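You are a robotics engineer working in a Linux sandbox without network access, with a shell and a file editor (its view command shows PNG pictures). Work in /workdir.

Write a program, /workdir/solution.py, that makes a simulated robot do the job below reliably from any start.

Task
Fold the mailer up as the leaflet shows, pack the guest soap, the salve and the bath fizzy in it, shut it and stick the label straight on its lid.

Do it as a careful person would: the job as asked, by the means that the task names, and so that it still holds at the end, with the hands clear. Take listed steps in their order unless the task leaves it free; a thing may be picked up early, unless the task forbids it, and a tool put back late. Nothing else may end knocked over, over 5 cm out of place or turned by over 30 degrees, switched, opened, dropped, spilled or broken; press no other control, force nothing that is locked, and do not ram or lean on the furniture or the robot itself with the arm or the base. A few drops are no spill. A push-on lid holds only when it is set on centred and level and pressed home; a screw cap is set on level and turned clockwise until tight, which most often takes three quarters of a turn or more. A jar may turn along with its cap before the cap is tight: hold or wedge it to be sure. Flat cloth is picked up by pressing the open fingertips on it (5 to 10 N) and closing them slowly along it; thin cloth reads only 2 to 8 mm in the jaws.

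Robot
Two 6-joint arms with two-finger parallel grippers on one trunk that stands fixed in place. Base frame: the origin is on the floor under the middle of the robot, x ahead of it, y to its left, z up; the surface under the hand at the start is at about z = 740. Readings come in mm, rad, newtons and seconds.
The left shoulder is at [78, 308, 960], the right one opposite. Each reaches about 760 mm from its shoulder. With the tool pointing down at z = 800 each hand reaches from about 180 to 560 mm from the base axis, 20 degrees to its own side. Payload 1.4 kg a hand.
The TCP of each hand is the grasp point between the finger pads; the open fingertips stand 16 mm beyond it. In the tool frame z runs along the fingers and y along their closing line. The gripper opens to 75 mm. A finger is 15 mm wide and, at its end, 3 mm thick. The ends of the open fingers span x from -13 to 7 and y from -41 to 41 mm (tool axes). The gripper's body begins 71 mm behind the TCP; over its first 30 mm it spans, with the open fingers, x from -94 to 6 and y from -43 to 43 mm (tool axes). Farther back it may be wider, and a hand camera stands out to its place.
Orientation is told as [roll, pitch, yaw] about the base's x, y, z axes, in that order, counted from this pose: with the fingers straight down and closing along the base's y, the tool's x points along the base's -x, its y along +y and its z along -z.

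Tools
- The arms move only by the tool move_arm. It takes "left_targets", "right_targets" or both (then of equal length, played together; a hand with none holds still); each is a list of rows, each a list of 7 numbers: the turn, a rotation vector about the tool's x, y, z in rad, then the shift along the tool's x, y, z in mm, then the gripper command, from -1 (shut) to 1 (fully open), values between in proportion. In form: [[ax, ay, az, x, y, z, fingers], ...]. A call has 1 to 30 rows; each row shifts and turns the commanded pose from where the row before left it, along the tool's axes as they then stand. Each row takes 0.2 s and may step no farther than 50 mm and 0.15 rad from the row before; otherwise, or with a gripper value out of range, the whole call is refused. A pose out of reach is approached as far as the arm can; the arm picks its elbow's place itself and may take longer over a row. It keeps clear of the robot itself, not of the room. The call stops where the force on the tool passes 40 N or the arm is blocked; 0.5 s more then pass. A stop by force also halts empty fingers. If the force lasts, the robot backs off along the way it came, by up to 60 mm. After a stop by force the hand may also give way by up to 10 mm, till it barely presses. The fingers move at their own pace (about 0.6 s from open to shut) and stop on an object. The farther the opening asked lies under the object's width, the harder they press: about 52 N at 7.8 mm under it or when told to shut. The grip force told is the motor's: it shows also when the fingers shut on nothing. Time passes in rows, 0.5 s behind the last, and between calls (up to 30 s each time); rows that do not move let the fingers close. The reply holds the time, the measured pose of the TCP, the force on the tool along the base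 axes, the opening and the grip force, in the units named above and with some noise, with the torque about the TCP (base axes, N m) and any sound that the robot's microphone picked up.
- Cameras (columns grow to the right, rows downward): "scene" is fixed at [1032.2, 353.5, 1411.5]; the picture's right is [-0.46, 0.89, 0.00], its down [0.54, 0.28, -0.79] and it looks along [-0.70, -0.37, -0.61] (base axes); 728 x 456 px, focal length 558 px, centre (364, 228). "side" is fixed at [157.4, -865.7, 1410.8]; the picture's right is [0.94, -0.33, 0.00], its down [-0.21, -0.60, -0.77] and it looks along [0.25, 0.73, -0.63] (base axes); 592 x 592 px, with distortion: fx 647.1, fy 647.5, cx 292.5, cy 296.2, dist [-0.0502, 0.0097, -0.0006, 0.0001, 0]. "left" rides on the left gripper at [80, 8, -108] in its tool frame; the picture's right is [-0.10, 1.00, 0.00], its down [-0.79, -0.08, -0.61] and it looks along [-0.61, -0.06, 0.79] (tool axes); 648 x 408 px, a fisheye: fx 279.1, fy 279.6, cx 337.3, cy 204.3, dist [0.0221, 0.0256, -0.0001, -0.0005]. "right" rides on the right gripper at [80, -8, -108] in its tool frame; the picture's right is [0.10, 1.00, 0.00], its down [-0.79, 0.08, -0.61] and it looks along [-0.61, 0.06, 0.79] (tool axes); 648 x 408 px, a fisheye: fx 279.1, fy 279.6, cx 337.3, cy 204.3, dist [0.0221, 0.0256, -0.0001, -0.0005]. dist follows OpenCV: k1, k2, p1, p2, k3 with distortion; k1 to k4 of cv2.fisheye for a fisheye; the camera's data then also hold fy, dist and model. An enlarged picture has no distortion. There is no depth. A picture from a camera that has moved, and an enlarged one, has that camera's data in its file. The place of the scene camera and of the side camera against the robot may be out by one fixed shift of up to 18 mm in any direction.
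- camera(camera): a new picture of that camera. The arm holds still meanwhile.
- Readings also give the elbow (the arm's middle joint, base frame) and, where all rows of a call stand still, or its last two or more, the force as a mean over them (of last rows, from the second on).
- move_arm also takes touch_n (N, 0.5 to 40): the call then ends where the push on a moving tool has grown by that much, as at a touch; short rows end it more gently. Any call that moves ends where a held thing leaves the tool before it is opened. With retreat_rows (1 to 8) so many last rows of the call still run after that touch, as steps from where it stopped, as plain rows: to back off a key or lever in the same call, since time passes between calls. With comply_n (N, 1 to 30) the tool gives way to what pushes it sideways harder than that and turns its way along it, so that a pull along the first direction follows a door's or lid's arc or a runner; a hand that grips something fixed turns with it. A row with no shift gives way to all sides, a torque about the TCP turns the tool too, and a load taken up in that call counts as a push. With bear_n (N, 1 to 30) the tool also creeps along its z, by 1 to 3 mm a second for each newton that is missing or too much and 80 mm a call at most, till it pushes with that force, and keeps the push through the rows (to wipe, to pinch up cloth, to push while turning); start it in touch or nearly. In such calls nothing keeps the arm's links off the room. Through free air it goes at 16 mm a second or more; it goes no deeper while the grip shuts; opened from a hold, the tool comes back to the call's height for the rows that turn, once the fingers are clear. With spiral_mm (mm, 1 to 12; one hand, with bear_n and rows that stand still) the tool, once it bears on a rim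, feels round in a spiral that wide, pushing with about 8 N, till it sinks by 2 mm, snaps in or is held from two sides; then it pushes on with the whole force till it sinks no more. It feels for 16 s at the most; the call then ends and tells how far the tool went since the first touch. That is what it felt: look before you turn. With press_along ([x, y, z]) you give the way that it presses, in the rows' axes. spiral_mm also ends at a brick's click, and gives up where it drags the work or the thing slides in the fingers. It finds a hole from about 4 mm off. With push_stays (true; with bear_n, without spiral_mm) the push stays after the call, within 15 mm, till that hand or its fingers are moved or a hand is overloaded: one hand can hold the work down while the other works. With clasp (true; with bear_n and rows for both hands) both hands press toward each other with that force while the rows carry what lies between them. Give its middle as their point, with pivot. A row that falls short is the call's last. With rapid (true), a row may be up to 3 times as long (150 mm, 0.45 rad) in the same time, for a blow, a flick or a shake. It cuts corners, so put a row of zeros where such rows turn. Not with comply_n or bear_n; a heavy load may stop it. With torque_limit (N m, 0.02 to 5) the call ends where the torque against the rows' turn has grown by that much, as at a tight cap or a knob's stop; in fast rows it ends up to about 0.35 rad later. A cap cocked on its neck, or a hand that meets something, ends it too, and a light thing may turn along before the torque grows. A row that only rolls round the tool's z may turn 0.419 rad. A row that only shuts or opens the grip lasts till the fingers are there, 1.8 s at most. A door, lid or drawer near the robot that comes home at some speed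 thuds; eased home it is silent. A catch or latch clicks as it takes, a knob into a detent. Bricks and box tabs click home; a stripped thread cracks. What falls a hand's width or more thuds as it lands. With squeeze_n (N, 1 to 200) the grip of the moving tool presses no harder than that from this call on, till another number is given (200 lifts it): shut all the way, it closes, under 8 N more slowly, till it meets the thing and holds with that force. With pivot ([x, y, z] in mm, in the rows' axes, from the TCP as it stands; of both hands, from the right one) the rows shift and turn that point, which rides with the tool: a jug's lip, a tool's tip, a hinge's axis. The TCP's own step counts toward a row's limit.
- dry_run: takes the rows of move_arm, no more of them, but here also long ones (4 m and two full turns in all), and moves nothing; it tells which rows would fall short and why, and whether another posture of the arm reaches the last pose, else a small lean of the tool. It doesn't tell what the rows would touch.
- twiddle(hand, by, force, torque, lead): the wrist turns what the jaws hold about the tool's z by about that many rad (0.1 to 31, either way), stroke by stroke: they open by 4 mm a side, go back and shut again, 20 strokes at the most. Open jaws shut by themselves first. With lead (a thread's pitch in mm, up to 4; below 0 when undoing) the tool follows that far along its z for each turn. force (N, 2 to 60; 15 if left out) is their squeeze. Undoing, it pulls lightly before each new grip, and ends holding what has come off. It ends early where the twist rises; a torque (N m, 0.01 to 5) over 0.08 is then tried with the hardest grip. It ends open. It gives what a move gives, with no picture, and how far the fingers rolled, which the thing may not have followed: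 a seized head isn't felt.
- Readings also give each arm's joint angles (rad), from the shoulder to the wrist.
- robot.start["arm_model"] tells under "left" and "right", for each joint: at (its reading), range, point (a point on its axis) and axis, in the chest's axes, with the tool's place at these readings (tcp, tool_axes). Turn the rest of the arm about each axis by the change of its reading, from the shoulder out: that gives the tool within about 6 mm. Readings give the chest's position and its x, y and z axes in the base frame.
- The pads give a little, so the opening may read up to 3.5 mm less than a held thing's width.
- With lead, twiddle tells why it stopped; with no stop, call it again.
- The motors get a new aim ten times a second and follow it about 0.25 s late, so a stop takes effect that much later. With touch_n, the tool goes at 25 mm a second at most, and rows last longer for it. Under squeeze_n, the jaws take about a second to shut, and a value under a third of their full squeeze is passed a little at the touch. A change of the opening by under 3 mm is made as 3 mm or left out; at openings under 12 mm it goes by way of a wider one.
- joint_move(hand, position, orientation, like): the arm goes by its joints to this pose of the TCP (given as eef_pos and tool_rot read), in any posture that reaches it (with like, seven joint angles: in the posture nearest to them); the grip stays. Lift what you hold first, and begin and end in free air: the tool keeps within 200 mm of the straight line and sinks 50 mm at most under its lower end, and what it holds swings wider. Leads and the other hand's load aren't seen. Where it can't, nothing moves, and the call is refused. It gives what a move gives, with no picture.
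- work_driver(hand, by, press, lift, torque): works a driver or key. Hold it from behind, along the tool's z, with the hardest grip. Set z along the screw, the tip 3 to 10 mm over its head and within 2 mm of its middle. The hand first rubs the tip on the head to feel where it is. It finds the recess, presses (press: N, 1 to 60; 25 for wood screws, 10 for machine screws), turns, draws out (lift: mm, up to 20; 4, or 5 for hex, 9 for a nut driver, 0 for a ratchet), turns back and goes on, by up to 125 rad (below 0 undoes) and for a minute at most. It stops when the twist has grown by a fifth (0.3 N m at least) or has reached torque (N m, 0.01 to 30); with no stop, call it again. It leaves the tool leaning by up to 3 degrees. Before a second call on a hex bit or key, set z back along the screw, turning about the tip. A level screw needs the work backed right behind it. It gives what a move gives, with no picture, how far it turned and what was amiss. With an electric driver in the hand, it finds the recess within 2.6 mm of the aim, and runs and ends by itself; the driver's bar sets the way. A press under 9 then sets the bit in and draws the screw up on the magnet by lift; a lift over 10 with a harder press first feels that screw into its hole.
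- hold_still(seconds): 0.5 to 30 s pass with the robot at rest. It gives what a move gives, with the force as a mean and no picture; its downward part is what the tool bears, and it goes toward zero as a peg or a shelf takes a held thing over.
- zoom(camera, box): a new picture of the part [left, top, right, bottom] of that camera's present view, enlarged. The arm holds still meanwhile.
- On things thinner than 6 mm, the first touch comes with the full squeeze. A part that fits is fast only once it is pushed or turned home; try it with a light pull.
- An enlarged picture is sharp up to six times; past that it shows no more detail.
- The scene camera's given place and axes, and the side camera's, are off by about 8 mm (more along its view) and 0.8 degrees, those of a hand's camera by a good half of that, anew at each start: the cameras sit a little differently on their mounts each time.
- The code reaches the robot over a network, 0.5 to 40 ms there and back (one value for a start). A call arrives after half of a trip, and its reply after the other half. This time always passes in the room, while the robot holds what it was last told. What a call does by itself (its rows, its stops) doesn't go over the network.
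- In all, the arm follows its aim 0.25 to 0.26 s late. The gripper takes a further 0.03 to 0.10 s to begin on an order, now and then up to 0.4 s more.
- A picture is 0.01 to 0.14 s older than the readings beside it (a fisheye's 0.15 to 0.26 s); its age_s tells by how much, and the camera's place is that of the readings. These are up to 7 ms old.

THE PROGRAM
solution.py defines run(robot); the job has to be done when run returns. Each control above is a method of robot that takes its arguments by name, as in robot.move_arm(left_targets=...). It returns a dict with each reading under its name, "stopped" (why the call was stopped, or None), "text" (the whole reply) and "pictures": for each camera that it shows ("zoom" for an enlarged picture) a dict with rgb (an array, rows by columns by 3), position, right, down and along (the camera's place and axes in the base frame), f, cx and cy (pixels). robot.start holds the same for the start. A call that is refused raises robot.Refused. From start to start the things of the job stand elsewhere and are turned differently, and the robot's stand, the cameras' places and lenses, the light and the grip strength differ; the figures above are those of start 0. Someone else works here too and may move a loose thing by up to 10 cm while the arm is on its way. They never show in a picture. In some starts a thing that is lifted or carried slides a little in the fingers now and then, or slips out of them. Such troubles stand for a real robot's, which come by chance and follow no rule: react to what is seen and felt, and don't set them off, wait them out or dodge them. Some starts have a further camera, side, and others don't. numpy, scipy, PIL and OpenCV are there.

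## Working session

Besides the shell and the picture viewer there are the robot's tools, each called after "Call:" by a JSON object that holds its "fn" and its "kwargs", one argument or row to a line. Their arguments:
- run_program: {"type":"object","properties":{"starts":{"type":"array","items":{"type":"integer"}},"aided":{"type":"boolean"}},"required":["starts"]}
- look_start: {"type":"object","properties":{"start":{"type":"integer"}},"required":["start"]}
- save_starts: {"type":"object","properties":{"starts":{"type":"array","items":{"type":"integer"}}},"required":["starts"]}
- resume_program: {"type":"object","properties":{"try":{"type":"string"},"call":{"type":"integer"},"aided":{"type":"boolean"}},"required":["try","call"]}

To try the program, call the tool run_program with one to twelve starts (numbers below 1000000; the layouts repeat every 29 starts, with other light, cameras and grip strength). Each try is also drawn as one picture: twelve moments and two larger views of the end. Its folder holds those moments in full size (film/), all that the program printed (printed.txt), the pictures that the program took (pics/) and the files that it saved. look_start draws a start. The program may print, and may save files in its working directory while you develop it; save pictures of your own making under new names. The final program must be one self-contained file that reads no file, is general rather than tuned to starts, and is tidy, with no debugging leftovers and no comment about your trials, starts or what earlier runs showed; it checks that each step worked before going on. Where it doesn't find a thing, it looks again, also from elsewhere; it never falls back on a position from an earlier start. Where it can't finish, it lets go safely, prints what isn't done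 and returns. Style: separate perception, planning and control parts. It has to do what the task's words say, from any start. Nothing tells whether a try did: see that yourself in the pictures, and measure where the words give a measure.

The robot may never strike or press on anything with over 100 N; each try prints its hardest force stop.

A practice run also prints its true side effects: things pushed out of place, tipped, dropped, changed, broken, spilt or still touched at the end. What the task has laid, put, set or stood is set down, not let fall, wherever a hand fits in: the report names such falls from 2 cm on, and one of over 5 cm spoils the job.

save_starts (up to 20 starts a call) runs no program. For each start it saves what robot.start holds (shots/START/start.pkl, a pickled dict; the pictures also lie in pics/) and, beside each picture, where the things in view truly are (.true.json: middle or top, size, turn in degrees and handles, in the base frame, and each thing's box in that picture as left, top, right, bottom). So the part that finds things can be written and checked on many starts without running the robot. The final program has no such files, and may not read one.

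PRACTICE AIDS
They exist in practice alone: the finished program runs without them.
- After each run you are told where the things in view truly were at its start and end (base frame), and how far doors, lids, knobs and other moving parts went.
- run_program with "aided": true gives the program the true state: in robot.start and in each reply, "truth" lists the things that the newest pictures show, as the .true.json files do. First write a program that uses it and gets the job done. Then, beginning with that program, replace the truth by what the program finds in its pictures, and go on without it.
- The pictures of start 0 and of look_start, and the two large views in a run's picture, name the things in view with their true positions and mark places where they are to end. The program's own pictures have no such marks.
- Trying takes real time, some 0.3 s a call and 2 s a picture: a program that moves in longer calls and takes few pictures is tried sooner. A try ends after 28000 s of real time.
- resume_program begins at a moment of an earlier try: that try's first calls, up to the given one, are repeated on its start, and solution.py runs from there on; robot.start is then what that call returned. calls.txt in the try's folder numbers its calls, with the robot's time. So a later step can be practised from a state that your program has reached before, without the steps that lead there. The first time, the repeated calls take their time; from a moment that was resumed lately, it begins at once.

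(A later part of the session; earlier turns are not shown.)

View /workdir/runs/001_start0/pics/001_zoom.png

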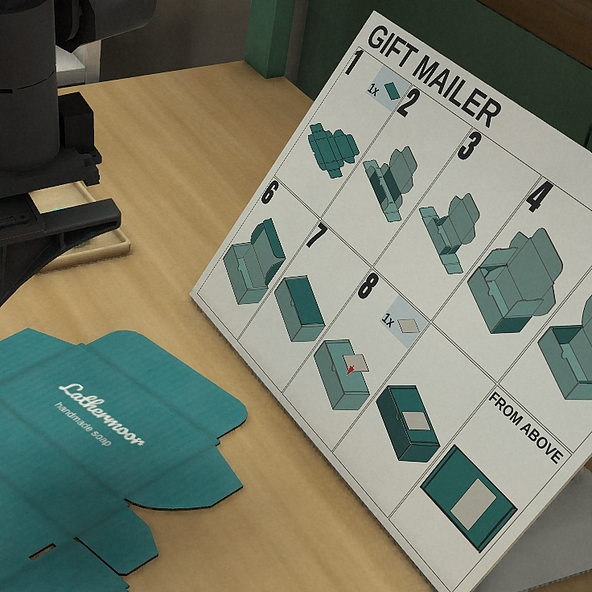

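View /workdir/runs/001_start0/pics/002_zoom.png

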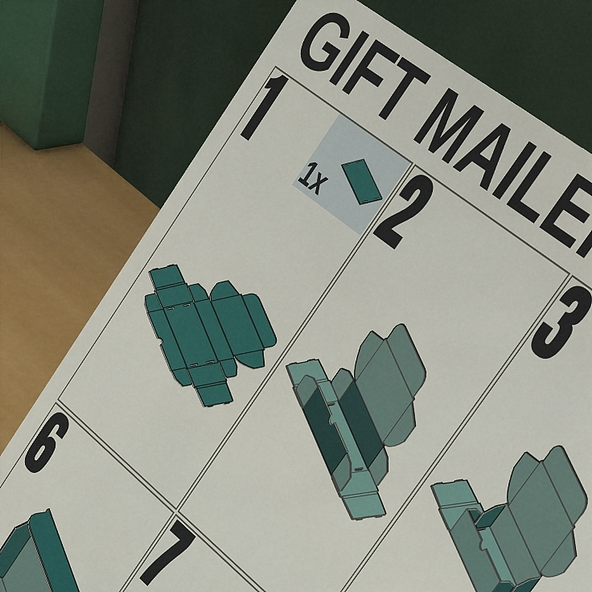

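View /workdir/runs/001_start0/pics/006_zoom.png

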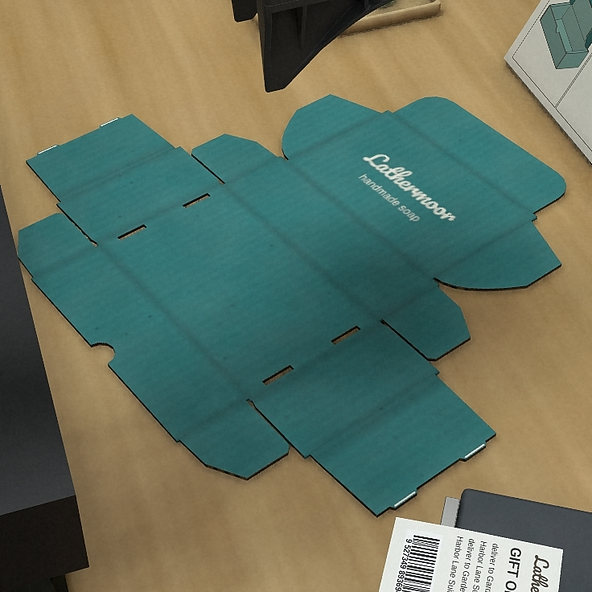

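View /workdir/runs/001_start0/pics/007_zoom.png

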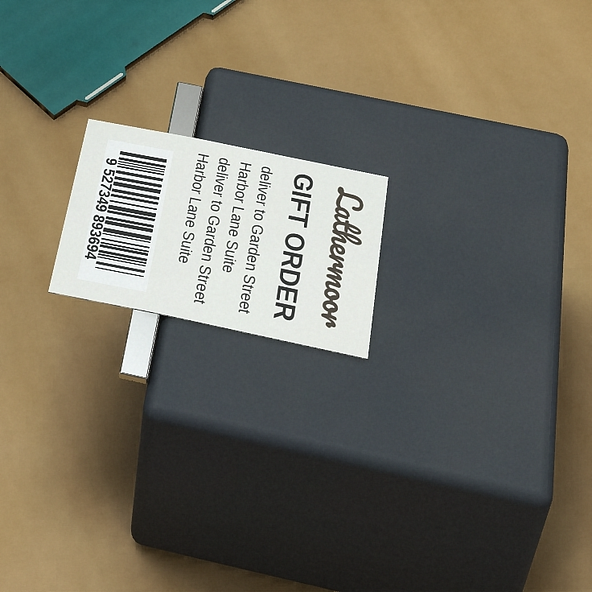

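View /workdir/runs/001_start0/pics/008_zoom.png

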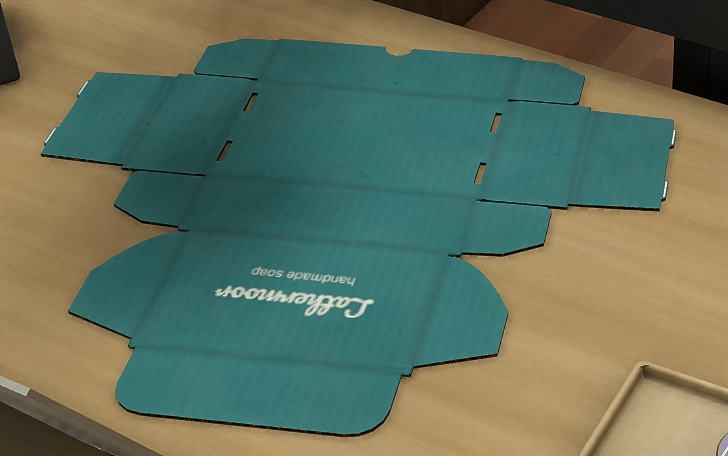

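View /workdir/runs/001_start0/film.png

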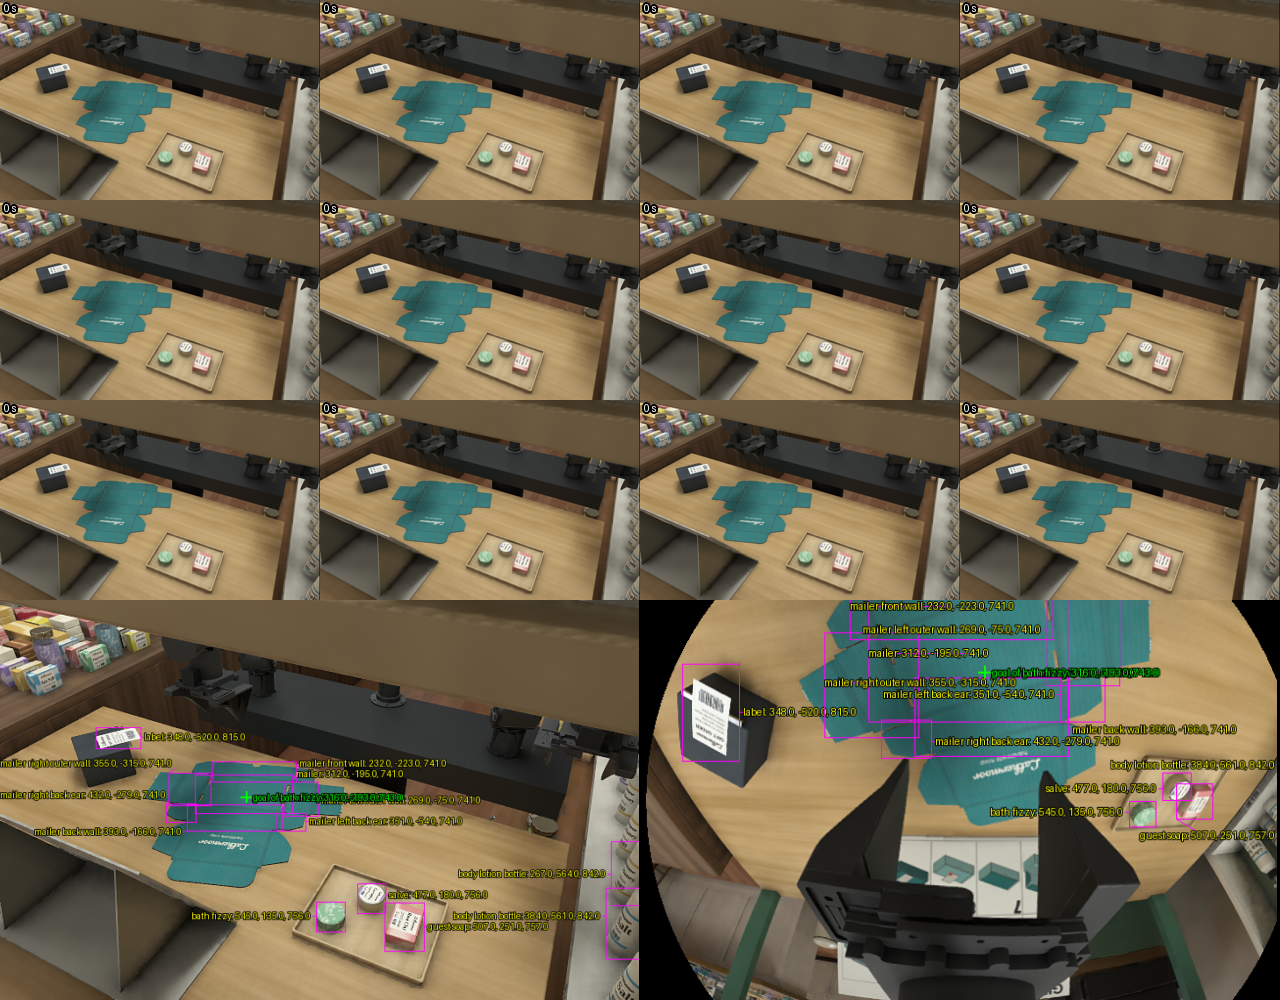

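```bash
cd /workdir; mkdir -p tmp; cat > summ.py <<'EOF'
import pickle, json, glob, numpy as np, cv2, os
ims=[]
for s in sorted(int(x) for x in os.listdir('shots')):
    d=pickle.load(open(f'shots/{s}/start.pkl','rb'))
    T={}
    for f in glob.glob(f'shots/{s}/pics/*.true.json'):
        for t in json.load(open(f))['things']: T[t['name']]=t
    print('==',s,list(d['pictures']), d['left_eef_pos'], d['right_eef_pos'], d['chest position'], d['arm_model']['left']['point'][0], d['pictures']['scene']['position'], d['pictures']['scene']['rgb'].shape, d['pictures']['left']['rgb'].shape, d['pictures']['left'].get('model'))
    for n,t in T.items():
        if 'bottle' in n: continue
        if 'moves' in t: continue
        print('   ',n,t.get('centre',t.get('top')),t.get('size'),t.get('yaw'))
    ims.append(cv2.resize(np.array(d['pictures']['scene']['rgb']),(480,300)))
for k in range(0,len(ims),12):
    c=ims[k:k+12]
    while len(c)%3: c.append(np.zeros_like(c[0]))
    cv2.imwrite(f'tmp/scenes{k//12}.png',np.vstack([np.hstack(c[i:i+3]) for i in range(0,len(c),3)])[:,:,::-1])
EOF
python3 summ.py; python3 -c "import mujoco" ; pip list 2>/dev/null
```

```text
== 0 ['scene', 'right', 'left', 'side'] [287.9, 421.6, 997.7] [336.1, -205.1, 956.9] [-0.0, 0.0, 960.1] [60.0, 300.0, -40.9] [1032.2  353.5 1411.5] (456, 728, 3) (408, 648, 3) fisheye
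    mailer [312.0, -195.0, 741.0] [196.0, 113.0, 3.0] -70.0
    guest soap [507.0, 251.0, 757.0] [70.0, 48.0, 24.0] 5.0
    mailer inside [316.0, -193.0, 743.0] [152.0, 86.0] -70.0
    salve [477.0, 180.0, 756.0] [48.0, 48.0, 22.0] -3.0
    bath fizzy [545.0, 135.0, 756.0] [48.0, 48.0, 22.0] -178.0
    label [348.0, -520.0, 815.0] [60.0, 90.0, 0.0] -123.0
== 1 ['scene', 'right', 'left', 'side'] [294.9, 559.0, 957.1] [325.9, -77.3, 956.9] [-0.0, -0.0, 960.0] [60.0, 300.0, -40.9] [ 242.2 -780.5 1437. ] (456, 728, 3) (408, 648, 3) fisheye
    mailer [418.0, -62.0, 741.0] [196.0, 113.0, 3.0] -76.0
    guest soap [462.0, 316.0, 757.0] [70.0, 48.0, 24.0] 133.0
    mailer inside [422.0, -61.0, 743.0] [152.0, 86.0] -76.0
    salve [537.0, 336.0, 756.0] [48.0, 48.0, 22.0] 125.0
    bath fizzy [530.0, 417.0, 756.0] [48.0, 48.0, 22.0] -50.0
    label [507.0, -433.0, 815.0] [60.0, 90.0, 0.0] -101.0
== 2 ['scene', 'right', 'left', 'side'] [271.3, 38.5, 989.1] [337.8, -205.5, 956.5] [0.0, 0.2, 960.1] [60.0, 300.0, -40.9] [ 670.9  401.1 1550.4] (456, 728, 3) (408, 648, 3) fisheye
    mailer [387.0, -167.0, 741.0] [196.0, 113.0, 3.0] -59.0
    guest soap [347.0, 208.0, 757.0] [70.0, 48.0, 24.0] 61.0
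    mailer inside [390.0, -165.0, 743.0] [152.0, 86.0] -59.0
    salve [388.0, 142.0, 756.0] [48.0, 48.0, 22.0] 53.0
    bath fizzy [463.0, 173.0, 756.0] [48.0, 48.0, 22.0] -122.0
    label [478.0, -509.0, 815.0] [60.0, 90.0, 0.0] -128.0
== 3 ['scene', 'right', 'left', 'side'] [244.1, 480.9, 1012.6] [275.8, -441.1, 1013.8] [0.1, 0.1, 960.1] [60.0, 300.0, -40.9] [1207.9  285.6 1419.8] (456, 728, 3) (408, 648, 3) fisheye
    mailer [417.0, -44.0, 741.0] [196.0, 113.0, 3.0] -102.0
    guest soap [525.0, 282.0, 757.0] [70.0, 48.0, 24.0] 115.0
    mailer inside [420.0, -45.0, 743.0] [152.0, 86.0] -102.0
    salve [602.0, 278.0, 756.0] [48.0, 48.0, 22.0] 107.0
    bath fizzy [620.0, 357.0, 756.0] [48.0, 48.0, 22.0] -68.0
    label [502.0, -438.0, 815.0] [60.0, 90.0, 0.0] -72.0
== 4 ['scene', 'right', 'left', 'side'] [347.2, 186.5, 956.6] [356.7, -170.2, 956.9] [-0.1, -0.0, 960.1] [60.0, 300.0, -40.9] [ 133.  -763.2 1381.9] (456, 728, 3) (408, 648, 3) fisheye
    mailer [323.0, -90.0, 741.0] [196.0, 113.0, 3.0] -118.0
    guest soap [416.0, 209.0, 757.0] [70.0, 48.0, 24.0] 154.0
    mailer inside [326.0, -92.0, 743.0] [152.0, 86.0] -118.0
    salve [478.0, 255.0, 756.0] [48.0, 48.0, 22.0] 146.0
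    bath fizzy [443.0, 328.0, 756.0] [48.0, 48.0, 22.0] -29.0
    label [447.0, -443.0, 815.0] [60.0, 90.0, 0.0] -106.0
    gift order tray [442.0, 257.0, 747.0] [170.0, 220.0, 14.0] 151.0
== 5 ['scene', 'right', 'left', 'side'] [351.4, 179.1, 956.9] [277.6, -437.4, 1014.2] [-0.2, 0.1, 960.0] [60.0, 300.0, -40.9] [ -10.4 -886.1 2242.5] (456, 728, 3) (408, 648, 3) fisheye
    mailer [437.0, -54.0, 741.0] [196.0, 113.0, 3.0] -107.0
    guest soap [399.0, 266.0, 757.0] [70.0, 48.0, 24.0] 135.0
    mailer inside [441.0, -55.0, 743.0] [152.0, 86.0] -107.0
    salve [473.0, 288.0, 756.0] [48.0, 48.0, 22.0] 127.0
    bath fizzy [464.0, 368.0, 756.0] [48.0, 48.0, 22.0] -48.0
    label [568.0, -396.0, 815.0] [60.0, 90.0, 0.0] -124.0
    gift order tray [440.0, 303.0, 747.0] [170.0, 220.0, 14.0] 132.0
== 6 ['scene', 'right', 'left', 'side'] [320.1, 230.9, 976.9] [323.1, -86.9, 956.8] [-0.0, 0.1, 959.9] [60.0, 300.0, -40.9] [1306.6  -17.3 1680.8] (456, 728, 3) (408, 648, 3) fisheye
    mailer [226.0, -90.0, 741.0] [196.0, 113.0, 3.0] -100.0
    guest soap [346.0, 340.0, 757.0] [70.0, 48.0, 24.0] 126.0
    mailer inside [230.0, -91.0, 743.0] [152.0, 86.0] -100.0
    salve [423.0, 350.0, 756.0] [48.0, 48.0, 22.0] 118.0
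    bath fizzy [427.0, 431.0, 756.0] [48.0, 48.0, 22.0] -57.0
    label [388.0, -433.0, 815.0] [60.0, 90.0, 0.0] -60.0
== 7 ['scene', 'right', 'left', 'side'] [253.8, 471.7, 1023.3] [316.3, -107.8, 957.1] [-0.1, -0.1, 959.9] [60.0, 300.0, -40.9] [ 104.8 -710.5 1499.2] (456, 728, 3) (408, 648, 3) fisheye
    mailer [421.0, -43.0, 741.0] [196.0, 113.0, 3.0] -95.0
    guest soap [693.0, 312.0, 757.0] [70.0, 48.0, 24.0] -30.0
    mailer inside [425.0, -43.0, 743.0] [152.0, 86.0] -95.0
    salve [627.0, 271.0, 756.0] [48.0, 48.0, 22.0] -38.0
    bath fizzy [657.0, 195.0, 756.0] [48.0, 48.0, 22.0] 147.0
    label [602.0, -473.0, 815.0] [60.0, 90.0, 0.0] -65.0
== 8 ['scene', 'right', 'left', 'side'] [328.6, 220.8, 956.5] [262.2, -71.6, 980.7] [0.1, 0.0, 960.0] [60.0, 300.0, -40.9] [1020.5  117.2 1445.4] (456, 728, 3) (408, 648, 3) fisheye
    mailer [267.0, -109.0, 741.0] [196.0, 113.0, 3.0] -61.0
    guest soap [313.0, 368.0, 757.0] [70.0, 48.0, 24.0] 83.0
    mailer inside [270.0, -107.0, 743.0] [152.0, 86.0] -61.0
    salve [376.0, 323.0, 756.0] [48.0, 48.0, 22.0] 75.0
    bath fizzy [434.0, 380.0, 756.0] [48.0, 48.0, 22.0] -100.0
    label [429.0, -409.0, 815.0] [60.0, 90.0, 0.0] -63.0
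    gift order tray [367.0, 358.0, 747.0] [170.0, 220.0, 14.0] 80.0
== 9 ['scene', 'right', 'left', 'side'] [317.8, 233.7, 956.5] [266.5, -58.8, 956.7] [-0.0, 0.0, 960.0] [60.0, 300.0, -40.9] [ 276.1 -875.3 1366.1] (456, 728, 3) (408, 648, 3) fisheye
    mailer [259.0, -78.0, 741.0] [196.0, 113.0, 3.0] -107.0
    guest soap [397.0, 395.0, 757.0] [70.0, 48.0, 24.0] 7.0
    mailer inside [263.0, -79.0, 743.0] [152.0, 86.0] -107.0
    salve [369.0, 323.0, 756.0] [48.0, 48.0, 22.0] -1.0
    bath fizzy [438.0, 281.0, 756.0] [48.0, 48.0, 22.0] -176.0
    label [341.0, -442.0, 815.0] [60.0, 90.0, 0.0] -103.0
    gift order tray [401.0, 340.0, 747.0] [170.0, 220.0, 14.0] 4.0
== 10 ['scene', 'right', 'left', 'side'] [291.2, 165.2, 1003.8] [314.4, -114.9, 995.5] [0.1, 0.1, 960.0] [60.0, 300.0, -40.9] [1274.2 -451.2 1507.3] (456, 728, 3) (408, 648, 3) fisheye
    mailer [268.0, -75.0, 741.0] [196.0, 113.0, 3.0] -61.0
    guest soap [346.0, 281.0, 757.0] [70.0, 48.0, 24.0] 123.0
    mailer inside [271.0, -73.0, 743.0] [152.0, 86.0] -61.0
    salve [423.0, 288.0, 756.0] [48.0, 48.0, 22.0] 115.0
    bath fizzy [430.0, 369.0, 756.0] [48.0, 48.0, 22.0] -60.0
    label [373.0, -353.0, 815.0] [60.0, 90.0, 0.0] -110.0
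== 11 ['scene', 'right', 'left', 'side'] [265.8, 460.3, 956.2] [291.2, -162.8, 987.6] [-0.1, 0.1, 959.8] [60.0, 300.0, -40.9] [   7.1  415.5 1687.3] (456, 728, 3) (408, 648, 3) fisheye
    mailer [260.0, -120.0, 741.0] [196.0, 113.0, 3.0] -80.0
    guest soap [545.0, 230.0, 757.0] [70.0, 48.0, 24.0] -123.0
    mailer inside [264.0, -120.0, 743.0] [152.0, 86.0] -80.0
    salve [508.0, 298.0, 756.0] [48.0, 48.0, 22.0] -131.0
    bath fizzy [431.0, 272.0, 756.0] [48.0, 48.0, 22.0] 54.0
    label [358.0, -508.0, 815.0] [60.0, 90.0, 0.0] -59.0
== 12 ['scene', 'right', 'left', 'side'] [325.1, 226.9, 956.4] [270.1, -38.1, 956.7] [0.1, -0.0, 959.7] [60.0, 300.0, -40.9] [-445.4 -935.2 1993.4] (456, 728, 3) (408, 648, 3) fisheye
    mailer [384.0, -6.0, 741.0] [196.0, 113.0, 3.0] -85.0
    guest soap [316.0, 333.0, 757.0] [70.0, 48.0, 24.0] 109.0
    mailer inside [388.0, -5.0, 743.0] [152.0, 86.0] -85.0
    salve [393.0, 321.0, 756.0] [48.0, 48.0, 22.0] 101.0
    bath fizzy [419.0, 397.0, 756.0] [48.0, 48.0, 22.0] -74.0
    label [420.0, -360.0, 815.0] [60.0, 90.0, 0.0] -58.0
    gift order tray [369.0, 348.0, 747.0] [170.0, 220.0, 14.0] 106.0
== 13 ['scene', 'right', 'left', 'side'] [229.9, 499.5, 1019.2] [270.2, -46.1, 956.7] [0.1, -0.1, 960.0] [60.0, 300.0, -40.9] [1066.   257.  1426.9] (456, 728, 3) (408, 648, 3) fisheye
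    mailer [273.0, -21.0, 741.0] [196.0, 113.0, 3.0] -124.0
    guest soap [457.0, 297.0, 757.0] [70.0, 48.0, 24.0] 126.0
    mailer inside [276.0, -23.0, 743.0] [152.0, 86.0] -124.0
    salve [534.0, 308.0, 756.0] [48.0, 48.0, 22.0] 118.0
    bath fizzy [537.0, 389.0, 756.0] [48.0, 48.0, 22.0] -57.0
    label [356.0, -434.0, 815.0] [60.0, 90.0, 0.0] -94.0
== 14 ['scene', 'right', 'left', 'side'] [263.9, 458.8, 1006.6] [346.1, -190.2, 956.5] [-0.1, 0.1, 960.1] [60.0, 300.0, -40.9] [  446.2 -1211.2  1596.5] (456, 728, 3) (408, 648, 3) fisheye
    mailer [417.0, -109.0, 741.0] [196.0, 113.0, 3.0] -101.0
    guest soap [441.0, 313.0, 757.0] [70.0, 48.0, 24.0] 26.0
    mailer inside [421.0, -110.0, 743.0] [152.0, 86.0] -101.0
    salve [438.0, 236.0, 756.0] [48.0, 48.0, 22.0] 18.0
    bath fizzy [517.0, 218.0, 756.0] [48.0, 48.0, 22.0] -157.0
    label [548.0, -496.0, 815.0] [60.0, 90.0, 0.0] -74.0
== 15 ['scene', 'right', 'left', 'side'] [289.7, 424.2, 958.4] [338.0, -202.5, 956.8] [-0.0, -0.0, 960.1] [60.0, 300.0, -40.9] [1021.   346.5 1421.5] (456, 728, 3) (408, 648, 3) fisheye
    mailer [287.0, -198.0, 741.0] [196.0, 113.0, 3.0] -57.0
    guest soap [476.0, 254.0, 757.0] [70.0, 48.0, 24.0] 7.0
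    mailer inside [291.0, -196.0, 743.0] [152.0, 86.0] -57.0
    salve [449.0, 182.0, 756.0] [48.0, 48.0, 22.0] -1.0
    bath fizzy [518.0, 140.0, 756.0] [48.0, 48.0, 22.0] -176.0
    label [448.0, -500.0, 815.0] [60.0, 90.0, 0.0] -82.0
== 16 ['scene', 'right', 'left', 'side'] [296.3, 557.8, 957.8] [267.6, -52.9, 956.6] [0.1, 0.1, 959.9] [60.0, 300.0, -40.9] [ 523.8 -504.1 1668. ] (456, 728, 3) (408, 648, 3) fisheye
    mailer [432.0, -14.0, 741.0] [196.0, 113.0, 3.0] -86.0
    guest soap [553.0, 353.0, 757.0] [70.0, 48.0, 24.0] 9.0
    mailer inside [436.0, -14.0, 743.0] [152.0, 86.0] -86.0
    salve [528.0, 280.0, 756.0] [48.0, 48.0, 22.0] 1.0
    bath fizzy [598.0, 240.0, 756.0] [48.0, 48.0, 22.0] -174.0
    label [525.0, -379.0, 815.0] [60.0, 90.0, 0.0] -122.0
== 17 ['scene', 'right', 'left', 'side'] [272.4, 35.4, 956.7] [293.4, -264.0, 1002.9] [-0.0, 0.1, 960.1] [60.0, 300.0, -40.9] [1014.8 -132.6 1468. ] (456, 728, 3) (408, 648, 3) fisheye
    mailer [214.0, -201.0, 741.0] [196.0, 113.0, 3.0] -112.0
    guest soap [220.0, 176.0, 757.0] [70.0, 48.0, 24.0] 135.0
    mailer inside [217.0, -203.0, 743.0] [152.0, 86.0] -112.0
    salve [294.0, 199.0, 756.0] [48.0, 48.0, 22.0] 127.0
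    bath fizzy [284.0, 279.0, 756.0] [48.0, 48.0, 22.0] -48.0
    label [432.0, -520.0, 815.0] [60.0, 90.0, 0.0] -56.0
    gift order tray [261.0, 213.0, 747.0] [170.0, 220.0, 14.0] 132.0
== 18 ['scene', 'right', 'left', 'side'] [243.8, 482.0, 1007.0] [275.4, -439.6, 1002.3] [0.1, -0.2, 959.8] [60.0, 300.0, -40.9] [ 193.  -710.4 1963. ] (456, 728, 3) (408, 648, 3) fisheye
    mailer [493.0, -88.0, 741.0] [196.0, 113.0, 3.0] -122.0
    guest soap [539.0, 281.0, 757.0] [70.0, 48.0, 24.0] 161.0
    mailer inside [496.0, -90.0, 743.0] [152.0, 86.0] -122.0
    salve [596.0, 334.0, 756.0] [48.0, 48.0, 22.0] 153.0
    bath fizzy [553.0, 402.0, 756.0] [48.0, 48.0, 22.0] -22.0
    label [501.0, -384.0, 815.0] [60.0, 90.0, 0.0] -114.0
    label feeder [536.0, -399.0, 777.0] [120.0, 118.0, 75.0] -114.0
== 19 ['scene', 'right', 'left', 'side'] [246.8, 479.7, 949.8] [310.4, -121.3, 957.1] [0.0, 0.2, 960.0] [60.0, 300.0, -40.9] [-209.3 -450.9 1504.1] (456, 728, 3) (408, 648, 3) fisheye
    mailer [291.0, -41.0, 741.0] [196.0, 113.0, 3.0] -114.0
    guest soap [469.0, 232.0, 757.0] [70.0, 48.0, 24.0] 118.0
    mailer inside [295.0, -42.0, 743.0] [152.0, 86.0] -114.0
    salve [546.0, 232.0, 756.0] [48.0, 48.0, 22.0] 110.0
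    bath fizzy [560.0, 312.0, 756.0] [48.0, 48.0, 22.0] -65.0
    label [415.0, -429.0, 815.0] [60.0, 90.0, 0.0] -118.0
```

View /workdir/tmp/scenes0.png

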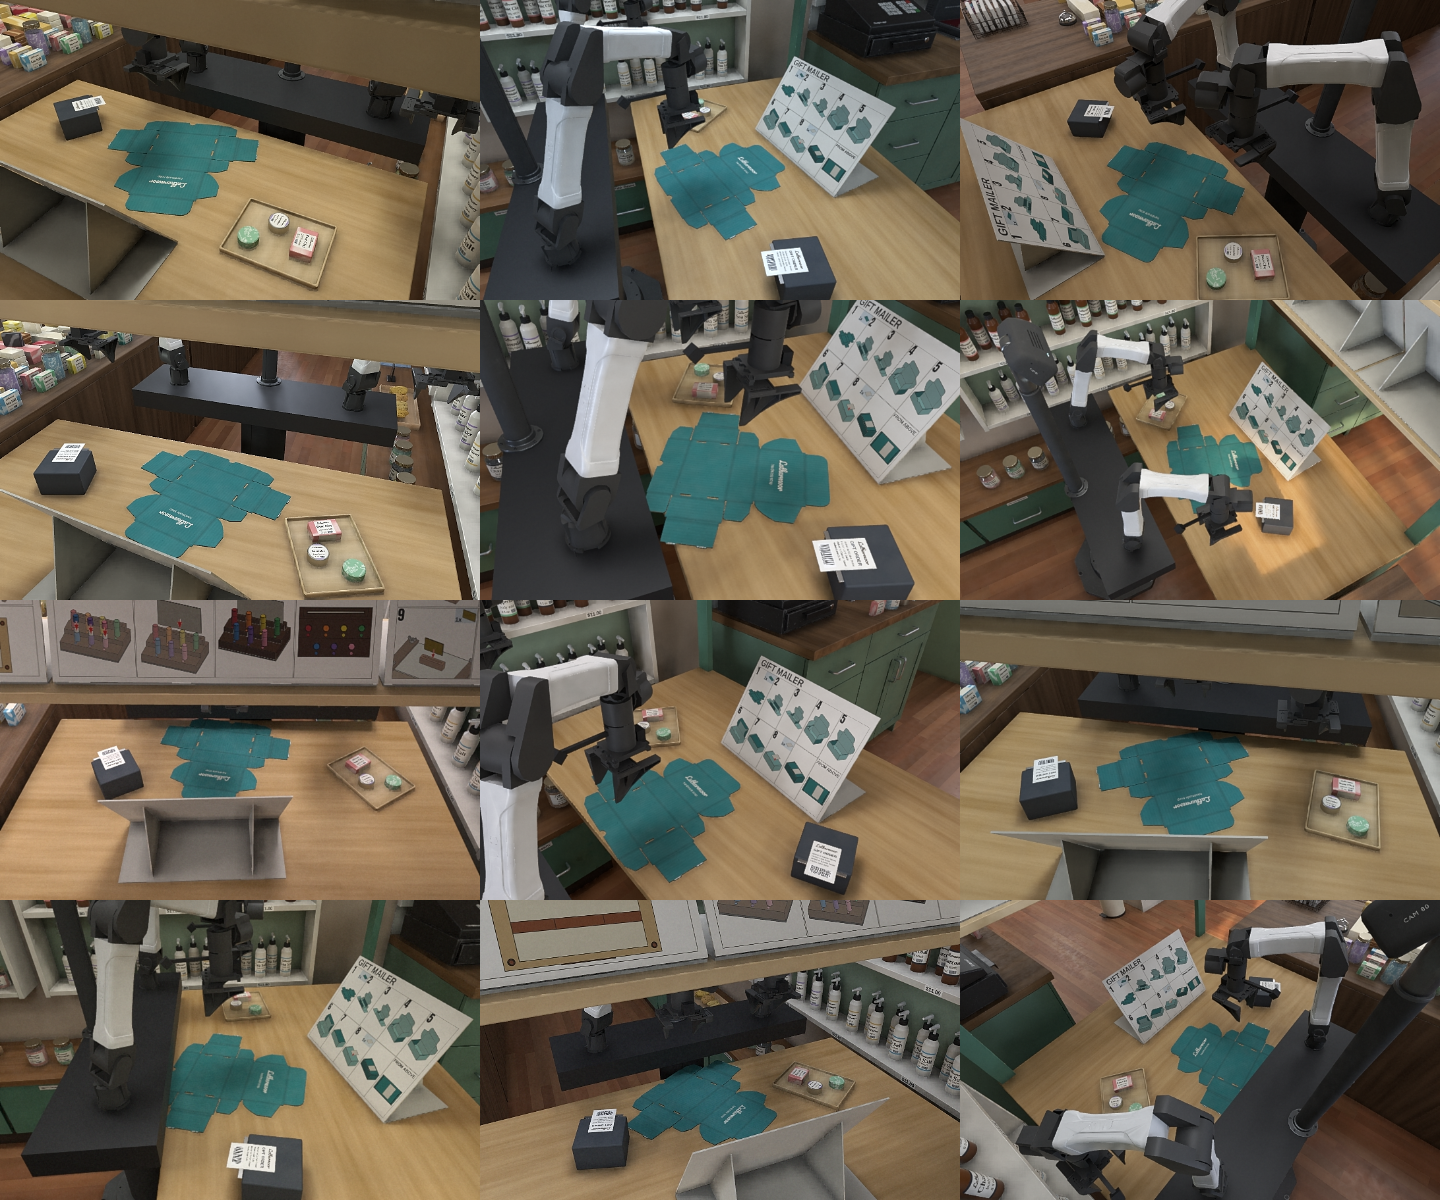

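View /workdir/tmp/scenes1.png

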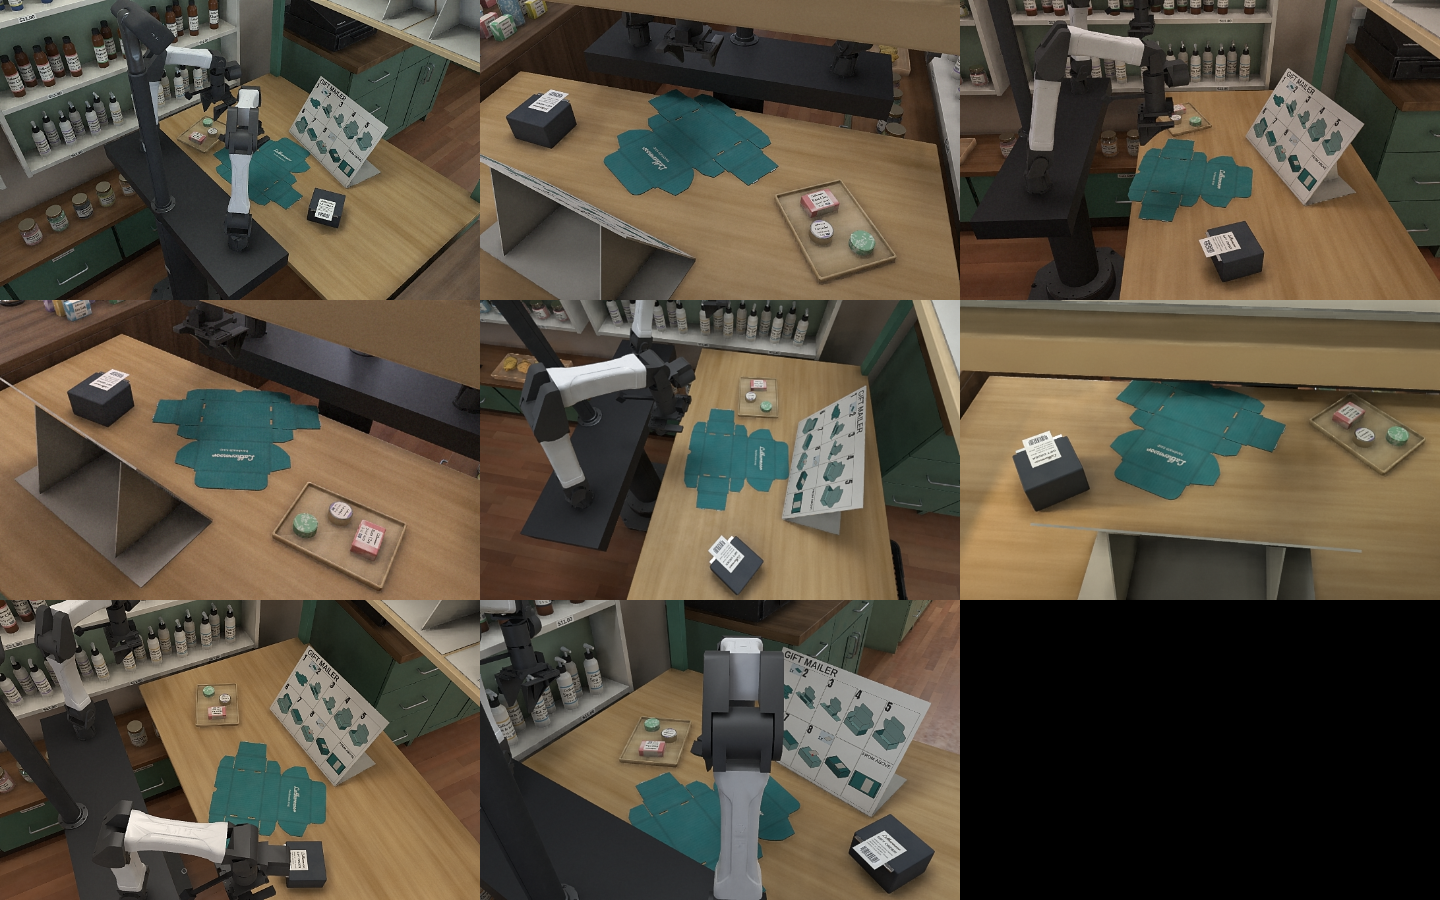

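```bash
cd /workdir; python3 -c "import mujoco; print(mujoco.__version__)"; python3 -V; python3 -c "
import numpy, scipy, cv2, PIL; print(numpy.__version__, scipy.__version__, cv2.__version__, PIL.__version__)
import pkgutil; print(sorted(m.name for m in pkgutil.iter_modules() if 'site-packages' in str(m.module_finder) or 'dist-packages' in str(m.module_finder)))"; which gcc g++ clang
```

```text
3.10.0
Python 3.13.15
2.3.5 1.16.1 4.12.0 12.3.0
['OpenGL', 'PIL', 'absl', 'etils', 'fsspec', 'glfw', 'importlib_resources', 'mujoco', 'numpy', 'scipy', 'typing_extensions', 'zipp']which: no gcc in (/usr/local/sbin:/usr/local/bin:/usr/sbin:/usr/bin:/sbin:/bin)
which: no g++ in (/usr/local/sbin:/usr/local/bin:/usr/sbin:/usr/bin:/sbin:/bin)
which: no clang in (/usr/local/sbin:/usr/local/bin:/usr/sbin:/usr/bin:/sbin:/bin)
```

```bash
cd /workdir; cat > solution.py <<'EOF'
import numpy as np
def run(robot):
    k=728/480
    for b in ([250,50,340,130],[320,80,410,170],[235,100,325,190],[295,140,385,230],[100,155,275,285],[100,190,190,255],[140,220,230,285],[180,155,275,225],[300,215,390,295]):
        r = robot.zoom(camera='scene', box=[int(x*k) for x in b])
EOF
```

```text
(no output)
```

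Call:
{"fn": "run_program", "kwargs": {
  "starts": [7]
}}

```text
start 7: the program ran to its end; ended at 0 s after 9 calls; force stops 0; side effects: none; picture: runs/003_start7/film.png
truly, at the start (base frame, mm): mailer middle [421.0, -43.0, 741.0], turned -95.0 degrees; guest soap middle [693.0, 312.0, 757.0], turned -30.0 degrees; mailer inside top [425.0, -43.0, 743.0], turned -95.0 degrees; salve middle [627.0, 271.0, 756.0], turned -38.0 degrees; bath fizzy middle [657.0, 195.0, 756.0], turned 147.0 degrees; label middle [602.0, -473.0, 815.0], turned -65.0 degrees; body wash bottle middle [299.0, 617.0, 1155.0], turned 3.0 degrees; mailer right front ear middle [328.0, -155.0, 741.0], turned to -0.0 degrees (shut 90.0, open 0.0); mailer front wall middle [336.0, -36.0, 741.0], turned to 0.0 degrees (shut 90.0, open 0.0); body wash bottle middle [241.0, 663.0, 1155.0], turned 1.0 degrees; mailer right outer wall middle [411.0, -170.0, 741.0], turned to -0.0 degrees (shut 90.0, open 0.0); mailer right wall top middle [408.0, -202.0, 741.0], turned to 0.0 degrees (shut 90.0, open 0.0); body wash bottle middle [418.0, 618.0, 1155.0], turned -3.0 degrees; body wash bottle middle [359.0, 663.0, 1155.0], turned -1.0 degrees; body lotion bottle middle [299.0, 616.0, 842.0], turned 0.0 degrees; mailer right inner wall middle [406.0, -234.0, 741.0], turned to 0.0 degrees (shut 90.0, open 0.0)
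truly, at the end (base frame, mm): mailer middle [421.0, -43.0, 741.0], turned -95.0 degrees; guest soap middle [693.0, 312.0, 757.0], turned -30.0 degrees; mailer inside top [425.0, -43.0, 743.0], turned -95.0 degrees; salve middle [627.0, 271.0, 756.0], turned -38.0 degrees; bath fizzy middle [657.0, 195.0, 756.0], turned 147.0 degrees; label middle [602.0, -473.0, 815.0], turned -65.0 degrees; body wash bottle middle [299.0, 617.0, 1155.0], turned 3.0 degrees; mailer right front ear middle [328.0, -155.0, 741.0], turned to -0.0 degrees (shut 90.0, open 0.0); mailer front wall middle [336.0, -36.0, 741.0], turned to 0.0 degrees (shut 90.0, open 0.0); body wash bottle middle [241.0, 663.0, 1155.0], turned 1.0 degrees; mailer right outer wall middle [411.0, -170.0, 741.0], turned to -0.0 degrees (shut 90.0, open 0.0); mailer right wall top middle [408.0, -202.0, 741.0], turned to 0.0 degrees (shut 90.0, open 0.0); body wash bottle middle [418.0, 618.0, 1155.0], turned -3.0 degrees; body wash bottle middle [359.0, 663.0, 1155.0], turned -1.0 degrees; body lotion bottle middle [299.0, 616.0, 842.0], turned 0.0 degrees; mailer right inner wall middle [406.0, -234.0, 741.0], turned to 0.0 degrees (shut 90.0, open 0.0)
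truly, parts that move: mailer right front ear turns from 90 (shut) to 0 (open) degrees: -0 at the start, -0 to -0 on the way, -0 at the end; mailer front wall turns from 90 (shut) to 0 (open) degrees: 0 at the start, 0 to 0 on the way, 0 at the end; mailer right outer wall turns from 90 (shut) to 0 (open) degrees: -0 at the start, -0 to -0 on the way, -0 at the end; mailer right wall top turns from 90 (shut) to 0 (open) degrees: 0 at the start, 0 to 0 on the way, 0 at the end; mailer right inner wall turns from 90 (shut) to 0 (open) degrees: 0 at the start, 0 to 0 on the way, 0 at the end
```

```bash
cd /workdir; cat > mont.py <<'EOF'
import sys, cv2, numpy as np
# usage: mont.py out cols width files...
out,cols,w=sys.argv[1],int(sys.argv[2]),int(sys.argv[3])
ims=[]
for f in sys.argv[4:]:
    im=cv2.imread(f); h=int(im.shape[0]*w/im.shape[1]); im=cv2.resize(im,(w,h),interpolation=cv2.INTER_AREA)
    cv2.putText(im,f.split('/')[-1][:-4],(3,14),0,0.45,(0,255,255),1); ims.append(im)
H=max(i.shape[0] for i in ims)
ims=[np.pad(i,((0,H-i.shape[0]),(0,0),(0,0))) for i in ims]
while len(ims)%cols: ims.append(np.zeros_like(ims[0]))
cv2.imwrite(out,np.vstack([np.hstack(ims[i:i+cols]) for i in range(0,len(ims),cols)]))
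EOF
python3 mont.py tmp/m.png 2 728 runs/003_start7/pics/00[1-4]_zoom.png; python3 mont.py tmp/m2.png 2 728 runs/003_start7/pics/00[6-9]_zoom.png
```

```text
(no output)
```

View /workdir/tmp/m.png

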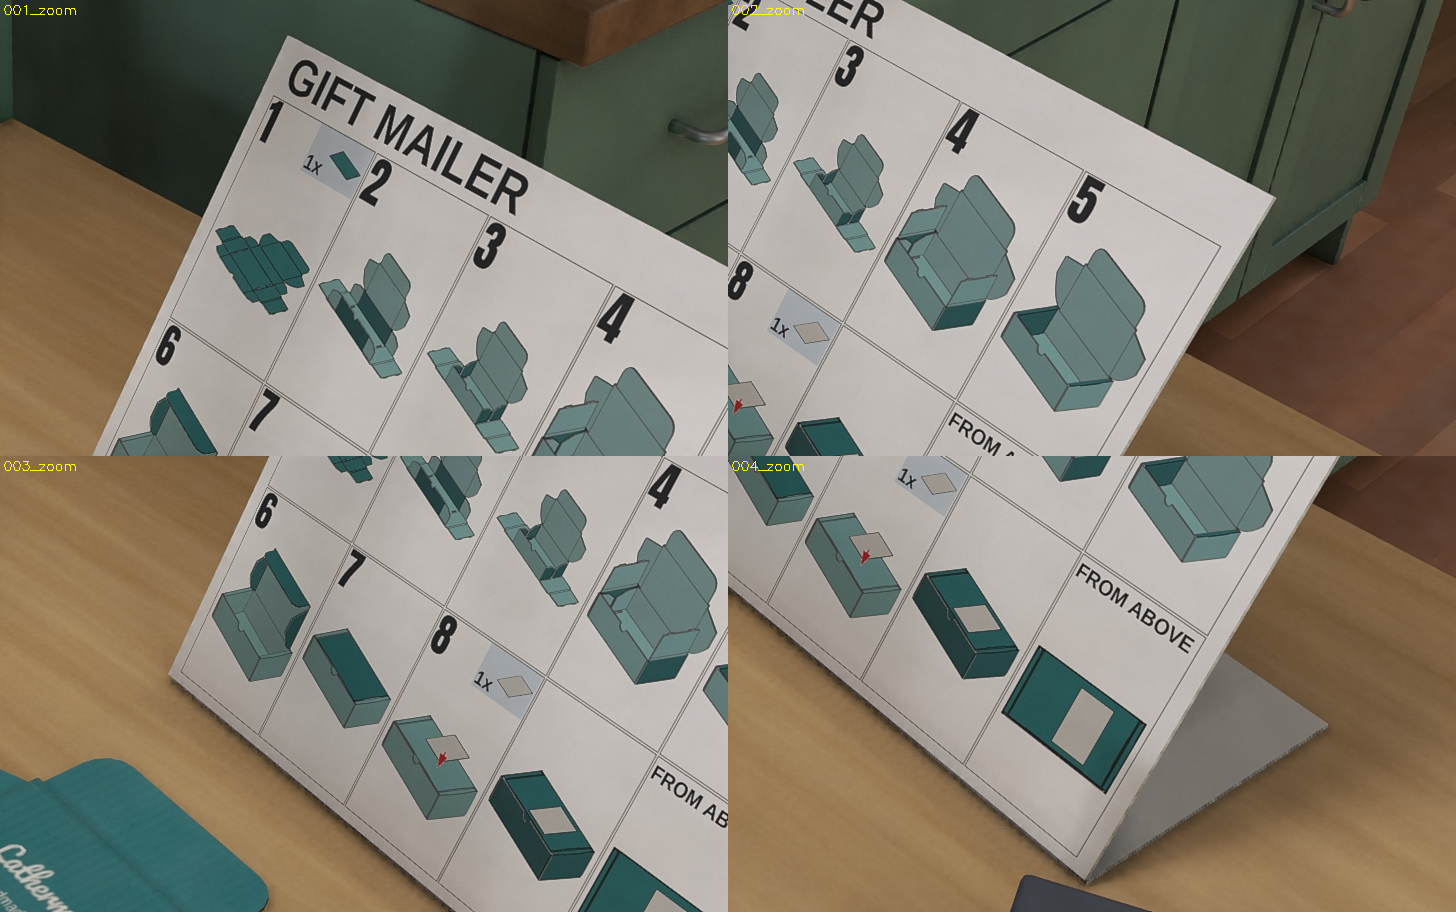

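View /workdir/tmp/m2.png

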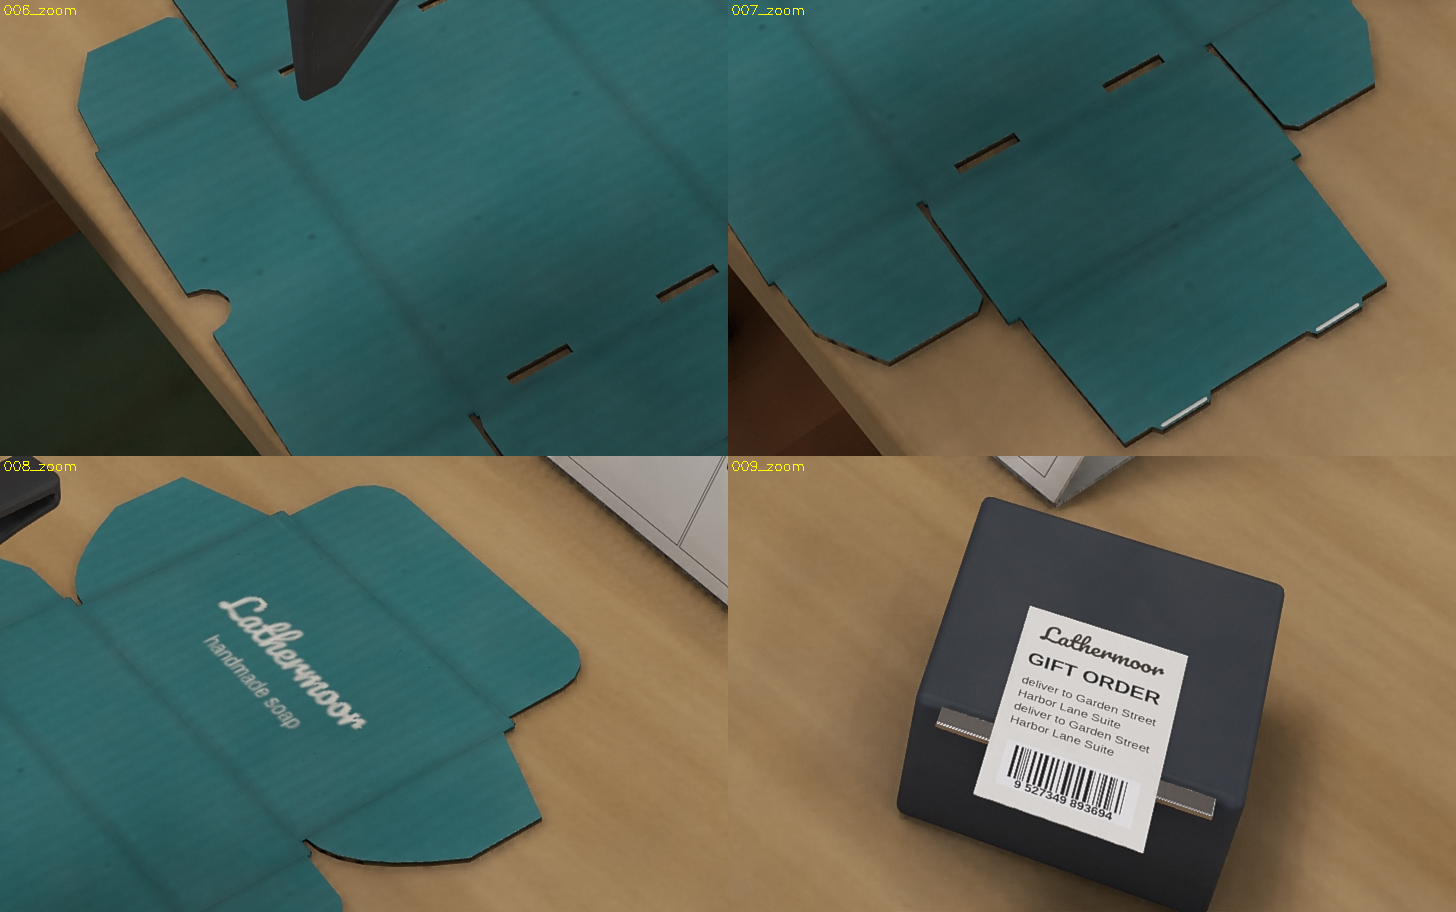

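```bash
cd /workdir; cat > rect.py <<'EOF'
import json, cv2, numpy as np
def load(p):
    c=json.load(open(p+'.json')); c['rgb']=cv2.imread(p+'.png')[:,:,::-1].copy(); return c
def project(c,P):
    P=np.asarray(P,float); d=P-np.array(c['position']); R=np.array([c['right'],c['down'],c['along']]); q=d@R.T
    x,y=q[...,0]/q[...,2],q[...,1]/q[...,2]
    m=c.get('model')
    if m=='fisheye':
        r=np.hypot(q[...,0],q[...,1])+1e-9; th=np.arctan2(r,q[...,2]); k=c['dist']; td=th*(1+k[0]*th**2+k[1]*th**4+k[2]*th**6+k[3]*th**8); x=q[...,0]/r*td; y=q[...,1]/r*td
    elif m=='radial':
        k1,k2,p1,p2,k3=c['dist']; r2=x*x+y*y; s=1+k1*r2+k2*r2*r2+k3*r2**3; x,y=x*s+2*p1*x*y+p2*(r2+2*x*x),y*s+p1*(r2+2*y*y)+2*p2*x*y
    return np.stack([c['cx']+c['f']*x,c['cy']+c.get('fy',c['f'])*y],-1)
def rectify(c,cen,yaw,xr,yr,s,z):
    a=np.radians(yaw); X=np.array([np.cos(a),np.sin(a),0]); Y=np.array([-np.sin(a),np.cos(a),0])
    u,v=np.meshgrid(np.arange(xr[0],xr[1],1/s),np.arange(yr[1],yr[0],-1/s))
    P=np.array([cen[0],cen[1],z])+u[...,None]*X+v[...,None]*Y
    uv=project(c,P).astype(np.float32)-0.5
    return cv2.remap(c['rgb'],uv[...,0],uv[...,1],cv2.INTER_CUBIC)
if __name__=='__main__':
    c=load('runs/001_start0/pics/006_zoom')
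    im=rectify(c,[312,-195],-70,(-260,260),(-150,320),3,742.5)
    cv2.imwrite('tmp/r0.png',im[:,:,::-1])
    c=load('runs/003_start7/pics/004_zoom')
    H=cv2.getPerspectiveTransform(np.float32([[1039-728,646-456],[1146-728,723-456],[1106-728,793-456],[1002-728,711-456]]),np.float32([[50,50],[50+198*4,50],[50+198*4,50+115*4],[50,50+115*4]]))
    cv2.imwrite('tmp/r1.png',cv2.warpPerspective(c['rgb'],H,(900,560),flags=cv2.INTER_CUBIC)[:,:,::-1])
EOF
python3 rect.py
```

```text
(no output)
```

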